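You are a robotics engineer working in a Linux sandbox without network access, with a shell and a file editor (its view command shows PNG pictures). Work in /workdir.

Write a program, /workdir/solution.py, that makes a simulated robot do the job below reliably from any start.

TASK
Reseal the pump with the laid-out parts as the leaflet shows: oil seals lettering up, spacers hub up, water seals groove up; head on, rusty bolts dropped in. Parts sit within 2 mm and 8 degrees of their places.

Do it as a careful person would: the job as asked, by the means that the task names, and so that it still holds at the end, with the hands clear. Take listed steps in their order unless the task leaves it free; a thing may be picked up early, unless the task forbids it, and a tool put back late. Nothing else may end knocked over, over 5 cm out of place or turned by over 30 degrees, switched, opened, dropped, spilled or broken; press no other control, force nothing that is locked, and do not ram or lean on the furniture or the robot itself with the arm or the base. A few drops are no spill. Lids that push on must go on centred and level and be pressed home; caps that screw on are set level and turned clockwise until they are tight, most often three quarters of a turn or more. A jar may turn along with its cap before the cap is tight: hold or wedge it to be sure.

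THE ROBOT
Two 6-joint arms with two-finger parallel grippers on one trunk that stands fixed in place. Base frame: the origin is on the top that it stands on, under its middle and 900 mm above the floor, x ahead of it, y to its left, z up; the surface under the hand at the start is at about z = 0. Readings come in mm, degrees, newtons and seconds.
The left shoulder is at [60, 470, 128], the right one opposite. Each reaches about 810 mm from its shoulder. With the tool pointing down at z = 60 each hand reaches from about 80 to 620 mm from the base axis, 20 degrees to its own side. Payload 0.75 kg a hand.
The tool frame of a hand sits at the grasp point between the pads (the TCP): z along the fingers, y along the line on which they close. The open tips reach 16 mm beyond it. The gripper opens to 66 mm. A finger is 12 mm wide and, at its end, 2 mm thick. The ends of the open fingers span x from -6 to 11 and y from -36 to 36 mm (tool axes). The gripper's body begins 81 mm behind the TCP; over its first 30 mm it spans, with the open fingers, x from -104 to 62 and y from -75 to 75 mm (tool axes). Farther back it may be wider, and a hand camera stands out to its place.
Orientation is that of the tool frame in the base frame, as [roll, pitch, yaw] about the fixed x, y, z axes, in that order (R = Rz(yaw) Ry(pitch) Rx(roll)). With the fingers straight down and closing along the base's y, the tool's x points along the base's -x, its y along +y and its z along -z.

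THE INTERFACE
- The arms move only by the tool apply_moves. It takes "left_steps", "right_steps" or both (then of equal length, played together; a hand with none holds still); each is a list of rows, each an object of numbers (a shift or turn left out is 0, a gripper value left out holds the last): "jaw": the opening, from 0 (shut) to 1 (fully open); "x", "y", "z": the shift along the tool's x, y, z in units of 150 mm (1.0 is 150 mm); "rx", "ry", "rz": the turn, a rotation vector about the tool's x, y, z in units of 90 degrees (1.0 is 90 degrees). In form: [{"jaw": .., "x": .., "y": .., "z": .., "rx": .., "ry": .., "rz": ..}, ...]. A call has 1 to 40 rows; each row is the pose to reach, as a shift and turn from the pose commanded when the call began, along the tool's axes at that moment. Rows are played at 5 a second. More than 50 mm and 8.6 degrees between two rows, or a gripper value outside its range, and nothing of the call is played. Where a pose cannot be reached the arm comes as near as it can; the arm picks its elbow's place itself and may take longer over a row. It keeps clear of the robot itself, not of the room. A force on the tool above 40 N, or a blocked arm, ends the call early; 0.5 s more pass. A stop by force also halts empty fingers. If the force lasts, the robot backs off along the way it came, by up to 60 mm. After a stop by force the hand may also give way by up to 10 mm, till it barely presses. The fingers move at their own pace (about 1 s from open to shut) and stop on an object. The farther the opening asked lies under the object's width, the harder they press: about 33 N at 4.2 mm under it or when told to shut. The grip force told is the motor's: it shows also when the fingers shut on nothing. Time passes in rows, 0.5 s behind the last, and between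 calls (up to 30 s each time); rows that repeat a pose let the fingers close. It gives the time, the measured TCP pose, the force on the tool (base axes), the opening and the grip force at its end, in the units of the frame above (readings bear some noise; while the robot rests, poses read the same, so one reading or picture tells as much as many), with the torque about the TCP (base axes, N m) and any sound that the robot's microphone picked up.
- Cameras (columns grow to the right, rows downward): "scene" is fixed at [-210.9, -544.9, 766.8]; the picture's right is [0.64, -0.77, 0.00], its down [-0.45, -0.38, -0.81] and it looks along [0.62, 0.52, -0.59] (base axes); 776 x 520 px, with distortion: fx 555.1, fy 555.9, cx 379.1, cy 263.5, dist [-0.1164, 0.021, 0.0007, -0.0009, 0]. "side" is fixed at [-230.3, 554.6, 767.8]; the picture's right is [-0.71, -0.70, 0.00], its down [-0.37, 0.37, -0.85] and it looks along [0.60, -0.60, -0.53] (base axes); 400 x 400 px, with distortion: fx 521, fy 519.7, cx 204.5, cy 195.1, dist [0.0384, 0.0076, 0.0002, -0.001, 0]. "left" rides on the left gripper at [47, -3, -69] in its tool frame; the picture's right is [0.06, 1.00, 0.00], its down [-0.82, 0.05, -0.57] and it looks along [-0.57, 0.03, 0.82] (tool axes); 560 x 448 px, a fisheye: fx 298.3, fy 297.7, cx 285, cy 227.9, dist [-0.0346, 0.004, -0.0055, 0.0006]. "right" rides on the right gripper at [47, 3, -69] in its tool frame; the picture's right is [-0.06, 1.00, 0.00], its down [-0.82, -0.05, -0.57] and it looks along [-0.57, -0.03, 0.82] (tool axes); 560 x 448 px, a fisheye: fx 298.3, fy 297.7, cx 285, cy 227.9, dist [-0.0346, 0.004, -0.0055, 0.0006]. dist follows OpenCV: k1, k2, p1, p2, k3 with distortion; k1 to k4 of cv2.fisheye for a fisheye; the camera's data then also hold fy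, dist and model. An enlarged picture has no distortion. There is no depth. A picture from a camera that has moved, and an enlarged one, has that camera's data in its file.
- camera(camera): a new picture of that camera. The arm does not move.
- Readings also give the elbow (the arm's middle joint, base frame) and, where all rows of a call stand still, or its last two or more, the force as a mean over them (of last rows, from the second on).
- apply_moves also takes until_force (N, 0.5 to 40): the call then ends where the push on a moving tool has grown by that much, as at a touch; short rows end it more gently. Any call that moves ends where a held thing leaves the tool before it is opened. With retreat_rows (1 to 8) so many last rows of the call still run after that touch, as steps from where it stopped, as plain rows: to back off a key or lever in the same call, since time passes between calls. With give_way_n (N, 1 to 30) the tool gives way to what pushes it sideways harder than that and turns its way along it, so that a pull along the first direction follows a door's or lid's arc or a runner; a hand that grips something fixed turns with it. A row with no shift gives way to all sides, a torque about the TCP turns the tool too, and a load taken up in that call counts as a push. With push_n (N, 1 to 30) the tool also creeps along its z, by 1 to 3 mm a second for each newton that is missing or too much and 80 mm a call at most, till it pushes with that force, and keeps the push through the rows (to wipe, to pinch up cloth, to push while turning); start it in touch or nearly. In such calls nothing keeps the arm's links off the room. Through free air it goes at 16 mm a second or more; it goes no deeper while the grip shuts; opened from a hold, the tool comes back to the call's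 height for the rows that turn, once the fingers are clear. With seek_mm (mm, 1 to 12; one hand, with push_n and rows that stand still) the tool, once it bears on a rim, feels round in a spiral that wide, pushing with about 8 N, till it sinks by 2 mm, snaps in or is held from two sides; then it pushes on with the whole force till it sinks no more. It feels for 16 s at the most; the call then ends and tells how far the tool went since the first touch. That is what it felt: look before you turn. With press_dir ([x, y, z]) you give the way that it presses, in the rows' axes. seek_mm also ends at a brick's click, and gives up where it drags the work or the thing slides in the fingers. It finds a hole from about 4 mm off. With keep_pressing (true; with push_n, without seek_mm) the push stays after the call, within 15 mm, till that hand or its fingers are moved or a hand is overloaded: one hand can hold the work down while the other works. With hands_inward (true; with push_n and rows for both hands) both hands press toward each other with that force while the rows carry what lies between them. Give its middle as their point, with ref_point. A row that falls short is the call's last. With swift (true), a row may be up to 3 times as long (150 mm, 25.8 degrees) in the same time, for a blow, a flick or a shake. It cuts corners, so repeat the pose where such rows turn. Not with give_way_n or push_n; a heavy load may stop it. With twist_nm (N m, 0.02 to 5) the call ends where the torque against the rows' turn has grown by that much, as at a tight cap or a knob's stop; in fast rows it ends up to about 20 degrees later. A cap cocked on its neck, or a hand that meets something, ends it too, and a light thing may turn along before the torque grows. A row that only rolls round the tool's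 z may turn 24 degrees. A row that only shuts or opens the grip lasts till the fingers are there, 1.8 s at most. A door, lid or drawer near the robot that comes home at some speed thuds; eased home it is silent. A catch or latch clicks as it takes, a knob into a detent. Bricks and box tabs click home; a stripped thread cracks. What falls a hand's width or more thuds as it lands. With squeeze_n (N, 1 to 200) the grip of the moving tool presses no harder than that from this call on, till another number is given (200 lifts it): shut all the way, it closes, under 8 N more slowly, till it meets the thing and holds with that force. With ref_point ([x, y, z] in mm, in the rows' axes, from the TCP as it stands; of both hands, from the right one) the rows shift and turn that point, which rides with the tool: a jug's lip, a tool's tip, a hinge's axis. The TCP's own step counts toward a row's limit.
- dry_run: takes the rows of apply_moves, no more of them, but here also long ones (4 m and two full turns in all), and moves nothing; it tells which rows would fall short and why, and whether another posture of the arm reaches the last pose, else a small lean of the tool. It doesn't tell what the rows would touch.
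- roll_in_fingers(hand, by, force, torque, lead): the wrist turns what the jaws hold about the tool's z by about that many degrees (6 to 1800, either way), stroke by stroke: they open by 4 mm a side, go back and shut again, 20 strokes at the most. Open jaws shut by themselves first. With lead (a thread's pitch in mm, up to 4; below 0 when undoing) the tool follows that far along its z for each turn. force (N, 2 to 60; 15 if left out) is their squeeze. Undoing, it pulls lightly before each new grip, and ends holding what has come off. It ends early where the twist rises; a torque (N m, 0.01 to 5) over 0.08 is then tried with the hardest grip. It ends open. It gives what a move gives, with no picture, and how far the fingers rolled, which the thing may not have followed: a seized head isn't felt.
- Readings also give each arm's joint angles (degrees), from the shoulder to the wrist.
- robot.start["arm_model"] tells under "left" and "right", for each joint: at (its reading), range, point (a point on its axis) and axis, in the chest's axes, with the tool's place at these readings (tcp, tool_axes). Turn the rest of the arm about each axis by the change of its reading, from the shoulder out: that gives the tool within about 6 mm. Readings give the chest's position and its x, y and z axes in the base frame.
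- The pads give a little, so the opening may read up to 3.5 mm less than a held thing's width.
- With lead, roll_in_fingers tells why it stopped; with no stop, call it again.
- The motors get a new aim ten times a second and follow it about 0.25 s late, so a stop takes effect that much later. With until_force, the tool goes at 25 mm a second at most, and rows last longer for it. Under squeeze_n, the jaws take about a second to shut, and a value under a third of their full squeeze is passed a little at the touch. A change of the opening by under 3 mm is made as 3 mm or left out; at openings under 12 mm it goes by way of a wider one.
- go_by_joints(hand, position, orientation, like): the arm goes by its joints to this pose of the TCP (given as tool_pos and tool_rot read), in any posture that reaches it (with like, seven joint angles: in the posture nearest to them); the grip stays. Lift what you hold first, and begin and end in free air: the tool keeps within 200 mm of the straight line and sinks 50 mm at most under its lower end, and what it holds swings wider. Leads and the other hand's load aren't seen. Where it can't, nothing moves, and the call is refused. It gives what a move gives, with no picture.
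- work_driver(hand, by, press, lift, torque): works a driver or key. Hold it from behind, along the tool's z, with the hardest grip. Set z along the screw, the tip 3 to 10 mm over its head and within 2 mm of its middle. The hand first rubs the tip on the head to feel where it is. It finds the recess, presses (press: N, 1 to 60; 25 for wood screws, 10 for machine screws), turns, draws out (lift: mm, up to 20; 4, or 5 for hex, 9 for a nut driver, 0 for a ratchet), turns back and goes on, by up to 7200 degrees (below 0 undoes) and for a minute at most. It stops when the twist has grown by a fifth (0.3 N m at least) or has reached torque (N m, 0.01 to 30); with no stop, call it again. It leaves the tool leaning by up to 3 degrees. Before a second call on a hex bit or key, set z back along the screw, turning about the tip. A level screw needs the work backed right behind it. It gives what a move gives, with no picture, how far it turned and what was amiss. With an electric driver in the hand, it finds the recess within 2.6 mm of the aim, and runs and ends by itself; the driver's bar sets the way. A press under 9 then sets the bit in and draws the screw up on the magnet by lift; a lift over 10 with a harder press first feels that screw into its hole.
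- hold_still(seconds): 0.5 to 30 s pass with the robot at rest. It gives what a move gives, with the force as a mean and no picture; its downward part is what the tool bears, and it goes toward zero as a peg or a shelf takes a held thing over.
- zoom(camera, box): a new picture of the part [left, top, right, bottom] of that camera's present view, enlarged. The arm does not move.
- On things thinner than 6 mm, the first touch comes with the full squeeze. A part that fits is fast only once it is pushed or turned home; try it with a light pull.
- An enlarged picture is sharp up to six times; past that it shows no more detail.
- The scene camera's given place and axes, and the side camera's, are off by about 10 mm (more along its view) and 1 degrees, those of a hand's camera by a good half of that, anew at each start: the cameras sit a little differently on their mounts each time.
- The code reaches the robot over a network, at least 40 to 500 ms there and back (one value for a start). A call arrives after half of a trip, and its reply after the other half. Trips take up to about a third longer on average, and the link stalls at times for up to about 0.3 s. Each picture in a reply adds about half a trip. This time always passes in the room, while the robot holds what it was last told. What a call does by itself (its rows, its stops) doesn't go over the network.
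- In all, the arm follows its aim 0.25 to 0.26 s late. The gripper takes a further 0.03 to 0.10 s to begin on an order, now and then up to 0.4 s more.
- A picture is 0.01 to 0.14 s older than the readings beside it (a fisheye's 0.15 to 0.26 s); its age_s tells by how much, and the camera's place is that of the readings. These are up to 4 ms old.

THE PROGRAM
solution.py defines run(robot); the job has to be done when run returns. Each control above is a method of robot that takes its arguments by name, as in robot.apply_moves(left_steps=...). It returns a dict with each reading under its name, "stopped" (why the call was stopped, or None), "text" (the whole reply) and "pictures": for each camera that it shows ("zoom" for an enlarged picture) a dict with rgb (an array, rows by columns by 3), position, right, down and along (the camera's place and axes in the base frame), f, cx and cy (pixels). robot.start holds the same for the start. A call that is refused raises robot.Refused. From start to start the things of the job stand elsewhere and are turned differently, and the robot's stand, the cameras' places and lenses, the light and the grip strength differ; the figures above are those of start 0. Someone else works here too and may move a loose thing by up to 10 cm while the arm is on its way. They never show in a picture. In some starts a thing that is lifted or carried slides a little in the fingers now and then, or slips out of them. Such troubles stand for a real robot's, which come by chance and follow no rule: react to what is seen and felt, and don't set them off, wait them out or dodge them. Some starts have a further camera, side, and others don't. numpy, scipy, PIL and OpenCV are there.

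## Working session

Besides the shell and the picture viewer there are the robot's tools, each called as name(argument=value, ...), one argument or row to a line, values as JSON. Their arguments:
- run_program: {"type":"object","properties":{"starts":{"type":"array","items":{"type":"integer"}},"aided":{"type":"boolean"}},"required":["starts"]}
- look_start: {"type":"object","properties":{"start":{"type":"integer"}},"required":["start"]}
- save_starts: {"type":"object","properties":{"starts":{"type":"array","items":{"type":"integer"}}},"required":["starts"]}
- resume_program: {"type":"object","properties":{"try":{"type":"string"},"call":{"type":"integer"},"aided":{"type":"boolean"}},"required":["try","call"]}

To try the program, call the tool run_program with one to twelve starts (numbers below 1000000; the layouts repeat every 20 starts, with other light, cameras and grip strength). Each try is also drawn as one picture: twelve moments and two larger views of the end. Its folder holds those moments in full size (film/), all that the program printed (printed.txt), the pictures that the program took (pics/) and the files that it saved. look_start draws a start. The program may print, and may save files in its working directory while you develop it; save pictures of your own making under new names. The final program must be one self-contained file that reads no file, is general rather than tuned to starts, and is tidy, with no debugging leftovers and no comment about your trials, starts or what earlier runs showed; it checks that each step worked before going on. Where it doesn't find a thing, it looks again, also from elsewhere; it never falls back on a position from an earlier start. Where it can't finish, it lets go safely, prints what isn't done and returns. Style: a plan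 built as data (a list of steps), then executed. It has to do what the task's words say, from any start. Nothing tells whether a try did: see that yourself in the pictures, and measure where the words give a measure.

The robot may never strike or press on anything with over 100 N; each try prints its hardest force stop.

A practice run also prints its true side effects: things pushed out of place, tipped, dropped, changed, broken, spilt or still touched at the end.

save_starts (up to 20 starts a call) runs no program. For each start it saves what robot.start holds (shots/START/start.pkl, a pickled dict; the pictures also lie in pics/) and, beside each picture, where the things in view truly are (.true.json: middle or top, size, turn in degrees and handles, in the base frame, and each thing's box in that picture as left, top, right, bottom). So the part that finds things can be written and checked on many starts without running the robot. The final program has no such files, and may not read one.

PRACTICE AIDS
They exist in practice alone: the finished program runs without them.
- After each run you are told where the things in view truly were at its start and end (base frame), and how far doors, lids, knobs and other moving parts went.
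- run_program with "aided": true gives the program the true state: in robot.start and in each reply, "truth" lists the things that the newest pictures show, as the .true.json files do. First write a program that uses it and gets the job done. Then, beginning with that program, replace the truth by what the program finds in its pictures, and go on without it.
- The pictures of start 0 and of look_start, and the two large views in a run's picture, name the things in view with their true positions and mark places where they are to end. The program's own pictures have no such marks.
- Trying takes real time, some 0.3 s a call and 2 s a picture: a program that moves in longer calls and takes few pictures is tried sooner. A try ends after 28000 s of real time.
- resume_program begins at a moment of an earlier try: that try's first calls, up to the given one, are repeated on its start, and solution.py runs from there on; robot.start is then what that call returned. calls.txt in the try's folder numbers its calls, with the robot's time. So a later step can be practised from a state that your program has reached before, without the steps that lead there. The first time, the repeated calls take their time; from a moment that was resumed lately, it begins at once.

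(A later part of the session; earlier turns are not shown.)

```bash
cd /workdir; cat dev/src/j_head.py
```

```text
# ---------------------------------------------------------------- fitting the head

HEAD_WEIGHT = 11.0
TOWER_GRIP, DEEP_GRIP = 39.0, 32.5  # the levels at which the fingers take a tower
TOWER_WIDTH = 26.0
HEAD_TRIES = (0, -1.4, 1.4, -2.8, 2.8)  # mm aside
SHOULDER_TORQUE = 11.6  # N m with which the shoulder still lifts
PLATE = np.array([(x, y, 0) for x in np.linspace(-29, 29, 5) for y in np.linspace(-66, 66, 10)])


def tower_grasp(side, lean, askew=0.0, roll=0.0, level=TOWER_GRIP):
    """The tool's pose in the head's frame; the fingers close across the head's width."""
    return pose_at(level * UP, TIP - 5 * UP, rot_z(side) @ turn((roll, 0, 0)) @ attitude(askew, lean))


def closes_on_tower(grasp):
    """Whether the fingers stay clear of the outer towers when they hold the middle one."""
    points = grasp(finger_points(TOWER_WIDTH + 0.4))
    outer = radial(np.abs(points) - (0, 30, 0))
    return not ((outer < np.where(points[:, 2] < 47, 13, 11)) & (points[:, 2] < HEAD_HEIGHT + 2)).any()


def holds_tower(arm):
    return -3 < arm.jaw - TOWER_WIDTH < 5


def shoulder_torque(arm, pose):
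    """What the arm's own weight and the head's ask of the shoulder."""
    elbow, wrist, tool = arm.kin.frames(arm.kin.inverse(pose))
    weights = 20.6 * (elbow - arm.kin.shoulder) + 12.5 * (wrist - elbow) + 4.35 * (tool.p - wrist)
    out = rot_z(heading(wrist - arm.kin.shoulder))[:, 0]
    return (weights + 10.3 * (tool(TIP) - arm.kin.shoulder)) @ out / 1000


def swung(arm, pose, rise, waist, twist):
    """A tool's pose after the elbow has raised the wrist, the waist has turned and the hand has swung round the wrist."""
    elbow, wrist, _ = arm.kin.frames(arm.kin.inverse(pose))
    z = wrist[2] - elbow[2] + rise
    wrist = elbow + unit((wrist - elbow) * [1, 1, 0]) * math.sqrt(arm.kin.fore ** 2 - z ** 2) + z * UP
    wrist = arm.kin.shoulder + rot_z(waist) @ (wrist - arm.kin.shoulder)
    return pose_at(wrist, -arm.kin.hand * UP, rot_z(waist + twist) @ pose.rot)


class HeadFitter(RingFitter):
    """Brings the head within the shoulder's strength and sets it on the pump."""

    def find_head(self, part, arms=None):
        """Look at the head from above; gives whether its fifth boss was made out."""
        best = None
        for slant in (8, 30):
            arm = self.view(part.pose((HEAD_HEIGHT + 4) * UP), 150, arms, slant=slant)
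            fit, lead = see_head(arm.zoom(part.pose(HOLES + BOSS_HEIGHT * UP), 26), part.pose, 16)
            note("head", fit.pose.p, fit.pose.p - part.pose.p, heading(fit.pose.rot[:, 0]), fit.share, lead, [fit.share_of(k) for k in range(7)])
            if best is None or fit.share > best[0].share:
                best = fit, lead
            if fit.share > 0.6 and lead > 12:
                break
        if best[0].share < 0.42:
            raise Lost("the head is not where it stood")
        part.pose = best[0].pose
        return best[1] > 12

    def carrying_grasp(self, part):
        """A grasp in which the left arm can lift the head and set it on the pump; None if there is none."""
        arm, clearance, options = self.left, Clearance(self.bench, 42, part), []
        for side, lean in product((-90, 90), range(-20, 16, 5)):
            grasp = tower_grasp(side, lean, level=DEEP_GRIP)
            poses = [part.pose @ grasp, self.pump @ grasp]
            poses += [poses[0].shifted((self.pump.p[2] + 50 - part.pose.p[2]) * UP), poses[1].shifted(40 * UP)]
            cost = sum(arm.strain(arm.joints(pose)) for pose in poses) / 2 + 0.3 * abs(lean + 5)
            if cost < math.inf and max(shoulder_torque(arm, pose) for pose in poses) < SHOULDER_TORQUE:
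                options.append((cost, grasp))
        on_bench = part.pose.p[2] < PUMP_HEIGHT / 2
        best = cheapest(options, lambda option: on_bench and clearance.cost(part.pose @ option[1]))

    def hops(self, part):
        """Arms, grasps, and turns of waist and hand that bring the head to a free spot nearer by, with their costs."""
        room, clearance, home = self.bench.room(part), Clearance(self.bench, 42, part), self.left.kin.shoulder
        turns = np.array(list(product(range(-60, 61, 4), range(-160, 161, 10))))
        by_waist, by_both = (np.array([rot_z(waist + k * twist).T for waist, twist in turns]) for k in (0, 1))
        options = []
        for side, lean, askew, roll in product((-90, 90), range(-54, -11, 7), (-7, 0, 7), (-8, 0, 8)):
            grasp = tower_grasp(side, lean, askew, roll)
            pose = part.pose @ grasp
            if not closes_on_tower(grasp) or clearance.cost(pose) > 0:
                continue
            for arm in self.arms:
                q = arm.joints(pose)
                if arm.margin(q) < 3 or q[ELBOW] < 36:
                    continue
                wrist = pose(-arm.kin.hand * UP)
                plate = (((wrist - arm.kin.shoulder) @ by_waist)[:, None] + (part.pose(PLATE) - wrist) @ by_both
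                         + arm.kin.shoulder)
                reach, gap = radial(plate.mean(1) - home), self.bench.under(room, plate).min(1)
                cost = (np.maximum(0, reach - 400) * 0.3 + np.maximum(0, 16 - gap) * 2 + np.abs(turns) @ (0.1, 0.04)
                        + 1.5 * max(0, 66 - q[ELBOW]) + 0.2 * abs(lean) + 0.5 * abs(askew) + 0.9 * abs(roll))
                nearer = reach < radial(part.pose.p - home) - 30
                options += [(cost[k], arm, grasp, *turns[k]) for k in np.flatnonzero(nearer & (gap > 7))]
        return sorted(options, key=lambda option: option[0])

    def plan_hop(self, part):
        """The arm, the grasp, the rise and the turns of the best hop whose way is clear."""
        clearance = Clearance(self.bench, 42, part)
        for _, arm, grasp, waist, twist in self.hops(part):
            start, load = part.pose @ grasp, grasp.inv()(PLATE)
            end = swung(arm, start, 0, waist, twist)
            if arm.margin(arm.joints(end)) < 6 or clearance.cost(end) > 0:
                continue
            for rise in (26, 38, 52):
                path = [swung(arm, start, rise, waist * t, twist * t) for t in np.linspace(0, 1, 24)]
                joints = np.array([q for q in map(arm.joints, path) if arm.margin(q) > 3])
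                if len(joints) < len(path) or np.abs(np.diff(joints, axis=0)).max() > 25:
                    break
                if clearance.passes(path, load):
                    return arm, grasp, rise, waist, twist
        raise Failed("there is no way to bring the head nearer")

    def close_on_tower(self, part, arm, grasp):
        goal = part.pose @ grasp
        self.go(arm, arm.true_pose(arm.above(goal, 32)), 44)
        arm.follow([(arm.above(goal, 8), 6, False)])
        arm.align(TIP, goal(TIP), 1.0, 4)
        arm.lower(TIP, goal(TIP)[2], urges=1)
        arm.relax()
        arm.grip(0)
        part.hold = arm.true_pose().inv() @ part.pose
        note("took head", arm.hand, arm.jaw, (goal.inv() @ arm.true_pose()).p)
        if not holds_tower(arm):
            self.let_go_of_head(part, arm)
            raise Lost("the head is not in the fingers")

    def take_head(self, part, arm, grasp):
        self.close_on_tower(part, arm, grasp)
        arm.load = HEAD_WEIGHT

    def set_head_back(self, part, arm):
        """Set the head down where it was taken, if it is still in the fingers."""
        if arm.jaw > 10:
            there = part.pose @ part.hold.inv()
            if radial(there.p - arm.true_pose().p) > 15:
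                self.go(arm, there.shifted(45 * UP), load=part.hold(PLATE - 20 * UP), pace=18)
            arm.move(there.shifted(4 * UP), pace=3, rest=2)
        pose = part.pose
        self.let_go_of_head(part, arm)
        part.pose = pose

    def let_go_of_head(self, part, arm):
        arm.load = 0.0
        arm.relax()
        pose = arm.true_pose() @ part.hold
        part.pose, part.hold = Pose(pose.p, rot_z(heading(pose.rot[:, 0]))), None
        arm.grip(44)
        arm.rise(36)

    def hop(self, part):
        """Far out the shoulder cannot lift the head, but it can hold still while the other joints move it."""
        arm, grasp, rise, waist, twist = self.plan_hop(part)
        note("hop", arm.hand, rise, waist, twist, arm.joints(part.pose @ grasp))
        self.take_head(part, arm, grasp)
        start, level = arm.true_pose(), part.pose.p[2]

        def height():
            return (arm.true_pose() @ part.hold).p[2] - level

        for _ in range(8):
            if height() < rise - 5:
                arm.move(swung(arm, arm.true_pose(), rise - height() + 1, 0, 0), pace=5, rest=2)
                note("lifted", height(), arm.q, arm.reading[arm.hand + "_ft_force"], arm.jaw)
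                continue
            arm.relax()
            here = arm.true_pose()
            wrists = [pose(-arm.kin.hand * UP) - arm.kin.shoulder for pose in (start, here)]
            waist_left = waist - wrap(heading(wrists[1]) - heading(wrists[0]))
            twist_left = wrap(waist + twist - waist_left - turn_of(here.rot @ start.rot.T)[2])
            count = 3 + int(max(abs(waist_left + twist_left) / 3.5, abs(twist_left) / 3.5, abs(waist_left)))
            eased = (1 - np.cos(np.linspace(0, math.pi, count)[1:])) / 2
            stopped = arm.move(*[swung(arm, here, 0, waist_left * t, twist_left * t) for t in eased], rest=2)
            note("swung", (arm.true_pose() @ part.hold).p, arm.q, arm.reading[arm.hand + "_ft_force"], arm.jaw)
            if not stopped:
                break
        for _ in range(4):
            arm.rise(-height() - 5, 4, rest=2)
            note("set down", height(), arm.q, arm.reading[arm.hand + "_ft_force"])
            if height() < 3:
                break
        self.let_go_of_head(part, arm)
        part.pose.p[2] = level

    def sight_head(self, part):
        """Hold the head beside the pump and measure both in one picture; gives the pump's pose, or None if it slipped."""
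        arm = self.left
        arm.rise(32, 4)
        note("lifted", (arm.true_pose() @ part.hold).p - part.pose.p, arm.q, arm.reading["left_ft_force"], arm.jaw)
        if holds_tower(arm):
            beside = self.pump.shifted(self.pump.rot @ (-74, 0, 42))
            self.go(arm, beside @ part.hold.inv(), load=part.hold(PLATE - 8 * UP), pace=18)
        if not holds_tower(arm):
            return None
        picture = arm.zoom(np.r_[self.pump(HOLES), (arm.true_pose() @ part.hold)(HOLES + BOSS_HEIGHT * UP)], 12)
        fit = see_held_head(picture, part.hold)
        hold = picture.tool.inv() @ fit.pose
        note("head in hand", (part.hold.inv() @ hold).p, turn_of((part.hold.inv() @ hold).rot), fit.share, [fit.share_of(k) for k in range(7)])
        if fit.share > 0.4:
            part.hold = hold
        fit = Fit([picture], partial(pump_outline, plungers=()), self.pump, (1, 1, 1, 0.1, 0.1, 0.3),
                  reaches=(8, 6, 4, 3), least=0.03)
        note("pump beside head", fit.pose.p - self.pump.p, turn_of(self.pump.rot.T @ fit.pose.rot), fit.share, [fit.share_of(k) for k in range(5)])
        return fit.pose if fit.share > 0.4 else self.pump

    def land_head(self, part, pump, yaw):
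        """Lower the head over the rings; gives whether it goes all the way down.

        Where it rests on the spacers' flanges, it is set down lightly beside that place and drawn outward,
        the one way in which the arm is stiff.
        """
        arm, point, pump = self.left, part.hold.p, pump @ Pose(0 * UP, rot_z(yaw))
        outward = rot_z(heading(pump.p - arm.kin.shoulder))

        def head_at(height):
            return pump.shifted(height * UP) @ part.hold.inv()

        def pressed_height():
            arm.lower(point, pump.p[2] - 7, 2, rest=2)
            note("over pump", pump.inv()(arm.true_pose()(point)), turn_of(pump.rot.T @ arm.true_pose().rot @ part.hold.rot), arm.reading["left_ft_force"])
            return arm.true_pose()(point)[2] - pump.p[2]

        arm.move(head_at(36), pace=8)
        arm.follow([(arm.above(head_at(3), 20), 3, True)], rest=2)
        arm.align(point, pump(11 * UP), 0.6)
        arm.lower(point, pump.p[2] + 12, 2, rest=2)
        arm.align(point, pump(8 * UP), 0.6)
        rest = pressed_height()
        if rest < 4.9:
            return True
        for aside in HEAD_TRIES:
            arm.follow([(arm.above(head_at(rest), 5.5), 3, True)], rest=2)
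            arm.align(point, pump.p + outward @ (-2.3, aside, rest), 0.5)
            note("peck", aside, (arm.true_pose()(point) - pump.p) @ outward)
            arm.lower(point, pump.p[2] + rest - 3.5, 1.5)
            note("touch", (arm.true_pose()(point) - pump.p) @ outward)
            arm.drag(point, pump.p + outward @ (2.8, aside, rest - 3.5), 0.5)
            note("drawn", (arm.true_pose()(point) - pump.p) @ outward)
            if pressed_height() < rest - 4:
                return True
        return False

    def set_head_on(self, part):
        """Set the head that is in the fingers on the pump, or else back where it stood."""
        for yaw in (0, 1.2, -1.2):
            pump = self.sight_head(part)
            if pump is None:
                break
            if self.land_head(part, pump, yaw):
                return self.let_go_of_head(part, self.left)
        self.set_head_back(part, self.left)

    def fit_head(self, part, _):
        for _ in range(8):
            known = self.find_head(part, [self.left] if part.pose.p[2] > PUMP_HEIGHT / 2 else None)
            off = self.pump.inv() @ part.pose
            note("RESULT head", off.p, turn_of(off.rot))
            if radial(off.p) < 2.2 and abs(off.p[2]) < 2 and abs(heading(off.rot[:, 0])) < 4:
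                return
            grasp = self.carrying_grasp(part) if known or radial(off.p) < 20 else None
            if grasp:
                self.take_head(part, self.left, grasp)
                self.set_head_on(part)
            else:
                self.hop(part)
        raise Failed("the head does not sit on the pump")
```

```bash
cd /workdir; for s in 41 50 54; do echo "=== $s"; awk '/STEP head/{f=1} f' runs/031_start$s/out.txt | cut -c1-230 | head -90; done
```

```text
=== 41
[451] === STEP head on the pump t 870 real 1600 cpu 52
[453] head [565.33  67.44   2.47] [-1.17 -1.06  2.07] 131.64 0.92 18.59 [1.00 1.00 0.00 0.00 0.00 0.94 0.83]
[453] RESULT head [ 171.06 -135.15  -81.94] [ -0.21   0.25 131.98]
[453] hop right 38 -4 40 [ 48.18  55.4   50.43 -12.9   20.54  15.46]
[461] took head right 25.50 [-0.65  0.68  0.44]
[462] lifted 45.16 [48.21 55.19 42.61 -8.53 27.15 10.28] [-22.20 -25.90 -10.70] 25.50
[464] swung [509.77 102.55  50.97] [ 44.16  55.23  42.28  46.82  40.51 -59.85] [21.10 20.80 -13.50] 25.50
[465] set down 4.28 [ 43.87  58.42  45.36  54.14  35.4  -68.56] [5.20 3.80 -1.70]
[466] set down 4.23 [ 43.89  58.67  45.31  55.22  34.62 -69.25] [-17.30 -18.20 0.60]
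[467] set down 4.61 [ 43.93  58.94  45.21  56.5   33.88 -70.19] [0.10 -1.60 -1.40]
[468] set down 4.76 [ 43.9   59.09  45.53  58.56  32.9  -71.91] [4.00 2.70 -0.30]
[475] head [519.13 105.56   2.29] [-1.56 -4.2  -0.18] 165.62 0.99 48.00 [1.00 1.00 1.00 1.00 1.00 1.00 0.96]
[475] RESULT head [124.63 -97.32 -82.21] [  0.07   0.2  165.96]
[475] hop left 52 -40 -70 [  25.59   43.11   71.47   46.96   63.07 -109.8 ]
[480] took head left 28.90 [ 2.28 -1.11  0.82]
[481] lifted 53.82 [ 25.64  43.18  60.86  42.99  69.81 -99.55] [-19.60 9.10 -11.70] 25.50
[484] swung [161.56  55.79  57.18] [  65.32   43.11   60.78   22.59  116.11 -150.82] [4.70 -8.70 -13.90] 25.30
[485] set down 6.32 [  65.54   46.58   63.8    21.36  110.07 -153.38] [1.00 -0.90 6.20]
[486] set down 5.49 [  65.65   46.67   63.72   21.33  109.93 -152.48] [-2.90 4.70 5.60]
[487] set down 4.17 [  65.75   46.63   64.     21.53  109.36 -151.65] [-4.40 5.30 4.90]
[488] set down 3.77 [  65.82   46.68   63.97   21.55  109.32 -150.83] [2.90 -4.40 6.70]
[493] head [160.05  51.34   1.01] [ 0.76 -1.33 -1.28] 49.76 0.99 48.00 [1.00 1.00 1.00 1.00 1.00 1.00 0.95]
[493] RESULT head [-234.13 -153.65  -83.26] [-0.15  0.09 50.1 ]
[500] took head left 30.20 [-0.88  0.34  2.74]
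[501] lifted [ 1.43 -2.82 34.97] [ 79.48  17.31  97.22 -10.08  62.64  38.28] [-0.10 -3.00 -21.00] 25.50
[503] head in hand [  0.63   1.86 -15.06] [ 0.31 -0.17 -1.24] 0.82 [0.79 1.00 1.00 0.91 1.00 0.85 0.57]
[503] pump beside head [-0.52 -0.07 -0.11] [ 0.   -0.   -0.04] 0.96 [1.00 1.00 0.83 0.96 1.00]
[508] STOPPED stopped in row 4 (left hand): the held thing left the tool; the commanded pose is now the measured one
[521] over pump [ 1.49  0.1  17.04] [-0.34 -0.12  0.4 ] [-15.60 13.10 19.40]
[528] peck 0 [-0.51 -0.29 45.39]
[529] touch [-2.91  0.31 20.19]
[530] drawn [ 3.89  0.22 20.69]
[531] over pump [ 3.66 -2.11 16.69] [ 0.74  0.66 -0.3 ] [-14.40 11.40 18.20]
[534] peck -1.40 [-1.52 -1.11 42.52]
[535] touch [-2.55 -0.01 21.45]
[536] drawn [ 2.19 -0.   19.1 ]
[537] over pump [ 2.22 -3.11 17.  ] [-0.14  0.59  0.28] [-10.30 7.80 21.10]
[544] peck 1.40 [-1.29  2.43 42.21]
[545] touch [-2.35  2.5  21.42]
[546] drawn [ 3.14  1.59 21.16]
[547] over pump [ 4.14 -1.64 16.66] [ 0.45 -0.04 -0.2 ] [-6.40 4.30 23.70]
[554] peck -2.80 [-0.3  -2.58 43.01]
[555] touch [-1.13 -1.43 20.3 ]
[556] drawn [ 4.01 -1.97 20.4 ]
[557] over pump [ 1.27 -4.75 16.83] [-0.74  0.99  0.48] [-13.40 11.00 19.00]
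[560] peck 2.80 [-1.57  3.13 39.97]
[561] touch [-2.74  3.51 21.23]
[562] drawn [ 1.89  3.95 19.99]
[563] over pump [ 5.27  0.22 16.77] [ 0.55 -0.53 -0.05] [-9.70 8.00 22.40]
[564] lifted [242.75 149.28 150.68] [ 38.86  10.81  80.98  -2.61  83.67 -53.53] [1.00 -1.30 -6.60] 0.00
[569] head [168.62  45.4    1.17] [ 8.58 -5.93  0.16] 52.25 0.12 4.85 [0.71 0.00 0.00 0.02 0.10 0.09 0.12]
[571] head [170.04  45.57   0.9 ] [10.   -5.76 -0.12] 56.06 0.18 24.00 [0.31 0.07 0.00 0.00 0.00 0.25 0.14]
[571] LOST the head is not where it stood
[613] spacers []
[613] stock [[water seal [395.25 232.84  99.76]] [water seal [394.66 202.38  99.52]] [water seal [394.37 173.05  99.57]] [oil seal [394.47 172.1   89.93]] [oil seal [394.97 232.08  86.18]] [oil seal [394.73 202.11  86.43]] [clean 
[613] LOST no head was found
[655] spacers []
[655] stock [[water seal [395.25 232.84  99.76]] [water seal [394.66 202.38  99.52]] [water seal [394.37 173.05  99.57]] [oil seal [394.47 172.1   89.93]] [oil seal [394.97 232.08  86.18]] [oil seal [394.73 202.11  86.43]] [clean 
[657] head [444.2  230.99   1.07] [ 11.7  -11.51   0.66] -168.40 0.29 15.32 [0.46 0.44 0.36 0.00 0.32 0.32 0.21]
[659] head [434.87 246.5    1.07] [2.37 4.   0.67] -156.38 0.34 14.52 [0.42 0.29 0.00 0.00 0.00 0.49 0.31]
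[659] LOST the head is not where it stood
[701] spacers []
[701] stock [[water seal [395.25 232.84  99.76]] [water seal [394.66 202.38  99.52]] [water seal [394.37 173.05  99.57]] [oil seal [394.47 172.1   89.93]] [oil seal [394.97 232.08  86.18]] [oil seal [394.73 202.11  86.43]] [clean 
[701] LOST no head was found
[701] FAILED Lost('no head was found')
=== 50
[415] === STEP head on the pump t 839 real 1563 cpu 45
[419] head [523.36 -82.75  -0.13] [ 0.86 -1.25  0.8 ] 87.37 0.98 33.69 [1.00 1.00 1.00 1.00 0.83 0.99 0.99]
[419] RESULT head [ 136.41 -242.81  -82.35] [-0.05  0.04 87.42]
[419] hop right 38 40 -110 [ 44.38  47.38  51.91 -14.48  67.24  48.34]
[425] took head right 25.50 [-0.56  0.47 -1.81]
[426] lifted 42.43 [ 44.31  47.34  43.5  -13.35  74.75  46.53] [-20.60 -20.80 -13.70] 25.50
[428] STOPPED stopped in row 32 (right hand): the force on the tool passed its limit at 40 N (the readings are from after the stop); the commanded pose is now the measured one
[430] swung [224.87  15.25  33.92] [ 76.68  48.54  43.22 -13.8  102.29 132.25] [-0.70 -6.30 -15.70] 25.50
[432] swung [133.55  20.68  32.63] [ 84.47  48.73  43.16  -7.39 106.48 153.47] [3.30 28.10 -10.60] 25.50
[433] set down 3.51 [ 84.52  48.94  48.21  -7.15 100.61 154.4 ] [1.20 17.20 9.00]
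[434] set down 3.36 [ 84.53  48.33  49.28  -7.13  99.61 154.65] [0.80 16.10 8.00]
[435] set down 3.36 [ 84.53  48.33  49.28  -7.13  99.61 154.65] [-0.50 -9.00 0.90]
[436] set down 3.33 [ 84.55  47.93  49.97  -7.18  98.96 154.7 ] [0.50 13.90 8.40]
[441] head [133.62  23.71  -1.16] [ 0.48  1.17 -1.03] 20.31 0.99 40.00 [1.00 1.00 1.00 1.00 1.00 0.98 0.97]
[441] RESULT head [-253.43 -136.7   -83.53] [ 0.03 -0.06 20.36]
[451] took head left 26.90 [-1.2  -0.72 -2.99]
[452] lifted [ 0.86 -2.76 35.74] [80.73 20.17 90.94 -0.07 62.61 14.38] [0.50 -4.10 -20.30] 25.50
[454] head in hand [-0.87 -0.88 -3.96] [-0.   -0.09  0.04] 0.81 [1.00 1.00 0.96 0.95 0.83 0.83 0.53]
[454] pump beside head [-0.17 -0.62 -0.1 ] [-0.    0.    0.03] 0.83 [1.00 1.00 0.15 1.00 1.00]
[462] over pump [ 1.27 -0.98  5.22] [-0.48 -0.35  0.06] [-12.40 12.10 3.60]
[467] peck 0 [-1.15 -0.06 18.12]
[468] touch [ 0.36 -0.17  8.11]
[469] drawn [ 1.13 -0.12  8.2 ]
[470] over pump [ 0.74 -0.86  8.  ] [ 0.3   0.08 -0.16] [-11.50 10.60 9.20]
[476] peck -1.40 [-1.79 -1.25 17.84]
[477] touch [-1.04 -0.31 16.66]
[478] drawn [ 1.93 -0.57 16.49]
[479] over pump [ 0.64 -2.97 14.  ] [-1.7   0.08  0.62] [-8.90 8.10 18.00]
[486] peck 1.40 [-1.3   0.62 14.17]
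[487] touch [-1.41  0.62 13.89]
[488] drawn [ 1.93  0.94 14.05]
[489] over pump [ 1.97 -0.75 13.84] [ 0.56 -1.11 -0.33] [-11.80 10.70 17.40]
[496] peck -2.80 [-1.57 -2.14 15.7 ]
[497] touch [-0.74 -1.4  14.71]
[498] drawn [ 2.23 -2.5  14.45]
[499] over pump [ 0.02 -3.67 13.77] [-2.14  0.74  1.13] [-14.60 15.60 15.60]
[506] peck 2.80 [-1.82  1.83 16.97]
[507] touch [-0.13  2.12 14.61]
[508] drawn [ 0.81  1.96 14.57]
[509] over pump [ 1.86  0.84 14.29] [ 1.57 -1.88 -1.37] [-7.10 3.10 20.10]
[510] lifted [258.62 136.82 133.14] [ 42.53  16.24  76.96   2.26  81.95 -45.71] [3.80 -4.10 -18.60] 17.70
[517] head [133.36  20.28  -0.46] [-0.26 -3.43  0.7 ] 20.02 0.98 48.00 [1.00 1.00 1.00 1.00 1.00 0.97 0.99]
[517] RESULT head [-253.69 -140.13  -82.83] [-0.01 -0.05 20.07]
[522] took head left 26.90 [-1.55 -0.39 -3.  ]
[523] lifted [ 0.58 -2.93 35.24] [81.27 17.44 95.65 -1.39 55.13 14.86] [0.00 -4.10 -20.50] 25.50
[525] head in hand [-0.32 -0.22 -4.33] [-0.22 -0.18  0.55] 0.84 [0.88 1.00 1.00 0.96 1.00 0.82 0.64]
[525] pump beside head [-0.28 -0.42 -0.08] [-0.    0.   -0.01] 0.91 [1.00 1.00 0.71 0.83 1.00]
[535] over pump [1.41 1.81 9.41] [-0.17 -0.3  -0.13] [-7.20 8.60 10.90]
[542] peck 0 [-2.49  0.15 23.13]
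[543] touch [-0.56 -1.1  19.56]
[544] drawn [ 4.2  -1.   16.53]
[545] over pump [ 1.63 -5.13 10.06] [ 0.42 -0.08 -1.55] [-9.10 7.60 11.50]
[552] peck -1.40 [-2.61 -0.72 19.46]
[553] touch [-0.23 -3.19 13.88]
[554] drawn [ 1.58 -3.11 13.86]
[555] over pump [-0.44 -4.69  8.9 ] [-0.2   0.78 -0.43] [-8.70 7.90 9.60]
[562] peck 1.40 [-0.89  2.39 17.9 ]
[563] touch [-2.69  2.37 11.87]
[564] drawn [ 2.02  1.53 10.78]
[565] over pump [ 3.05 -0.71  7.19] [-0.29  0.36  0.94] [-12.60 11.20 7.30]
[572] peck -2.80 [-2.11 -2.87 17.58]
[573] touch [-2.66 -2.92 10.84]
[574] drawn [ 2.02 -4.06  9.54]
[575] over pump [-0.33 -5.83  8.52] [-0.99  0.26 -0.05] [-11.10 9.90 9.60]
[582] peck 2.80 [-1.81  4.07 17.46]
[583] touch [-2.26  3.46 12.79]
[584] drawn [ 1.52  1.32 11.2 ]
[585] over pump [ 4.4 -0.1  7.9] [-0.17 -0.22  0.86] [-10.90 11.00 7.80]
[586] lifted [257.85 136.54 125.06] [ 39.75  14.33  81.6    9.2   76.05 -49.35] [5.90 -4.00 -19.70] 25.20
[588] head in hand [ 0.58  0.2  -9.55] [-0.87  0.47  0.26] 0.45 [0.21 0.44 0.49 0.58 0.48 0.43 0.48]
[588] pump beside head [-0.17 -0.7  -0.2 ] [ 0.   -0.    0.01] 1.00 [1.00 1.00 1.00 1.00 1.00]
[601] over pump [-0.34  0.35  2.35] [ 0.37 -0.14 -0.5 ] [-9.30 7.80 0.70]
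[606] head [380.8  161.65  86.43] [-5.88  1.85  1.86] 4.34 0.58 24.90 [1.00 0.43 0.88 0.35 0.52 0.64 0.39]
[608] head [387.11 156.25  86.39] [ 0.43 -3.55  1.81] -3.31 0.41 6.48 [1.00 0.08 0.14 0.09 0.36 0.48 0.42]
[608] RESULT head [-6.39  1.49  4.1 ] [-0.01 -0.04  4.39]
[615] STOPPED stopped in row 12 (left hand): the force on the tool passed its limit at 40 N (the readings are from after the stop); the commanded pose is now the measured one
[620] took head left 0.00 [ -6.52  -2.98 -34.89]
[623] LOST the head is not in the fingers
[665] spacers []
[665] stock [[water seal [387.01 189.3   96.45]] [water seal [387.35 159.34  96.76]] [water seal [387.   129.66  97.26]] [oil seal [387.08 129.99  84.43]] [oil seal [387.13 189.26  84.03]] [oil seal [387.   159.28  83.7 ]] [clean 
[667] head [286.22 170.26  -1.64] [ 1.72 -2.24 -0.71] -175.75 0.41 9.14 [0.61 0.57 0.16 0.34 0.27 0.38 0.47]
[669] head [276.99 160.22  -0.47] [ -7.51 -12.28   0.47] 8.81 0.30 5.48 [0.00 0.68 0.22 0.17 0.50 0.31 0.14]
[669] LOST the head is not where it stood
[711] spacers []
[711] stock [[water seal [387.01 189.3   96.45]] [water seal [387.35 159.34  96.76]] [water seal [387.   129.66  97.26]] [oil seal [387.08 129.99  84.43]] [oil seal [387.13 189.26  84.03]] [oil seal [387.   159.28  83.7 ]] [clean 
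[713] head [287.16 168.85  -1.15] [ 2.66 -3.65 -0.22] -174.90 0.34 11.07 [0.30 0.00 0.11 0.52 0.23 0.42 0.40]
[715] head [277.97 180.07   0.56] [-6.53  7.57  1.49] -177.42 0.31 12.75 [0.11 0.51 0.30 0.00 0.00 0.33 0.28]
[715] LOST the head is not where it stood
[757] spacers []
[757] stock [[water seal [387.01 189.3   96.45]] [water seal [387.35 159.34  96.76]] [water seal [387.   129.66  97.26]] [oil seal [387.08 129.99  84.43]] [oil seal [387.13 189.26  84.03]] [oil seal [387.   159.28  83.7 ]] [clean 
=== 54
[364] === STEP head on the pump t 706 real 1352 cpu 43
[366] head [541.14 182.32   1.47] [ 0.64 -0.18  1.08] -84.57 0.98 44.71 [1.00 1.00 1.00 1.00 1.00 0.98 0.95]
[366] RESULT head [ 153.2  -123.82  -82.06] [ -0.06   0.   -84.18]
[366] hop left 26 -44 120 [ 37.9   33.82  78.52 -25.68  50.61  55.16]
[373] took head left 25.40 [-0.84  0.78  1.17]
[374] STOPPED stopped in row 6 (left hand): the held thing left the tool; the commanded pose is now the measured one
[376] lifted 62.46 [ 37.83  31.61  71.55 -25.51  54.22  53.46] [3.90 -2.60 -6.40] 0.00
[379] swung [168.76  92.75  81.91] [ 81.79  30.73  70.56 -16.18 109.85 163.57] [2.90 -14.60 0.30] 0.00
[380] set down 2.54 [ 82.    35.58  77.6  -15.89  97.74 166.66] [0.20 -1.30 3.60]
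[385] head [187.69  83.79   1.53] [18.41 -6.59  0.06] 165.70 0.13 6.79 [0.00 0.00 0.64 0.00 0.14 0.07 0.19]
[387] head [170.54  72.25   1.68] [  1.26 -18.13   0.21] 174.96 0.08 10.27 [0.15 0.00 0.00 0.00 0.22 0.12 0.02]
[387] LOST the head is not where it stood
[429] spacers []
[429] stock [[water seal [388.41 306.9   98.17]] [water seal [388.76 277.3   98.82]] [water seal [388.7  336.76  98.47]] [oil seal [388.29 306.46  84.83]] [oil seal [388.73 336.51  84.74]] [oil seal [388.56 276.5   84.79]] [clean 
[431] head [546.74 176.48   1.2 ] [0.24 1.98 0.81] -84.91 0.97 38.33 [1.00 1.00 1.00 1.00 1.00 1.00 0.90]
[431] RESULT head [ 158.85 -129.63  -82.34] [  0.02   0.07 -84.52]
[431] hop left 26 -44 120 [ 38.04  35.32  75.91 -25.34  51.62  54.39]
[438] took head left 25.40 [1.16 0.4  0.39]
[439] STOPPED stopped in row 5 (left hand): the held thing left the tool; the commanded pose is now the measured one
[441] lifted 62.42 [ 38.01  32.63  69.86 -25.    54.85  52.24] [3.50 -2.40 -5.20] 0.00
[444] swung [168.29  89.7   82.35] [ 82.08  31.66  68.95 -16.42 110.36 162.73] [1.80 -8.00 -0.90] 0.00
[445] set down 3.80 [ 82.17  36.27  76.21 -16.14  98.28 165.92] [-0.30 -1.00 4.60]
[446] set down 2.08 [ 82.12  36.31  76.38 -16.17  97.77 166.15] [0.60 -3.30 2.00]
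[451] head [190.65  81.09   1.55] [20.44 -6.03  0.36] -10.44 0.13 0.00 [0.00 0.76 0.00 0.00 0.00 0.09 0.17]
[453] head [168.95  68.61   0.73] [ -1.25 -18.51  -0.47] 170.21 0.07 11.00 [0.16 0.00 0.00 0.00 0.00 0.13 0.02]
[453] LOST the head is not where it stood
[495] spacers []
[495] stock [[water seal [388.41 306.9   98.17]] [water seal [388.76 277.3   98.82]] [water seal [388.7  336.76  98.47]] [oil seal [388.29 306.46  84.83]] [oil seal [388.73 336.51  84.74]] [oil seal [388.56 276.5   84.79]] [clean 
[497] head [552.54 170.62   1.21] [0.04 0.12 0.83] -85.15 0.97 42.69 [1.00 1.00 1.00 1.00 1.00 0.97 0.95]
[497] RESULT head [ 164.68 -135.44  -82.33] [ -0.01   0.01 -84.76]
[497] hop left 26 -40 120 [ 39.9   34.66  79.65 -35.18  45.82  63.47]
[504] took head left 25.40 [-1.04  0.15 -1.01]
[505] STOPPED stopped in row 8 (left hand): the held thing left the tool; the commanded pose is now the measured one
[507] lifted 56.04 [ 39.9   33.26  71.85 -33.49  50.46  59.68] [2.60 -2.60 -5.70] 0.00
[510] swung [175.31 113.03  76.85] [ 79.89  32.46  70.8  -16.1  114.61 164.66] [2.40 -12.20 -1.50] 0.00
[511] set down 2.77 [ 79.94  37.23  76.92 -15.68 103.45 167.41] [0.30 -0.50 3.90]
[516] head [189.62 122.61   1.34] [12.45 10.76  0.13] -1.35 0.11 0.00 [0.42 0.01 0.00 0.02 0.00 0.10 0.14]
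[518] head [173.26  97.04   1.28] [ -3.91 -14.82   0.06] 178.82 0.05 15.00 [0.10 0.00 0.00 0.00 0.00 0.07 0.03]
[518] LOST the head is not where it stood
[560] spacers []
[560] stock [[water seal [388.41 306.9   98.17]] [water seal [388.76 277.3   98.82]] [water seal [388.7  336.76  98.47]] [oil seal [388.29 306.46  84.83]] [oil seal [388.73 336.51  84.74]] [oil seal [388.56 276.5   84.79]] [clean 
[563] head [560.98 162.78   1.46] [-1.52  0.28  1.07] -84.71 0.98 39.75 [1.00 1.00 1.00 1.00 1.00 0.99 0.95]
[563] RESULT head [ 173.17 -143.22  -82.09] [  0.05   0.07 -84.31]
[563] hop left 26 -40 120 [ 40.08  36.93  75.5  -34.49  47.77  62.76]
[570] took head left 25.40 [-2.07  0.46 -0.33]
[571] STOPPED stopped in row 8 (left hand): the held thing left the tool; the commanded pose is now the measured one
[573] lifted 61.50 [ 40.1   35.2   67.83 -34.18  51.98  60.15] [4.80 -5.20 -4.40] 0.00
[576] swung [177.01 108.36  84.51] [ 80.01  34.19  67.08 -16.87 118.14 164.27] [0.40 -1.90 -1.80] 0.00
[577] set down 3.91 [ 79.99  39.11  73.97 -15.95 106.18 167.62] [0.10 -2.20 4.20]
[578] set down 2.18 [ 80.    39.11  74.16 -15.95 105.63 167.96] [0.70 -0.50 2.80]
[583] head [172.69 120.89   1.99] [-5.77 14.42  0.53] 176.43 0.09 4.06 [0.17 0.00 0.00 0.00 0.08 0.15 0.06]
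[585] head [172.41  94.69   1.58] [ -6.05 -11.78   0.12] 179.11 0.04 14.32 [0.06 0.00 0.00 0.00 0.00 0.07 0.02]
[585] LOST the head is not where it stood
[585] FAILED Lost('the head is not where it stood')
```

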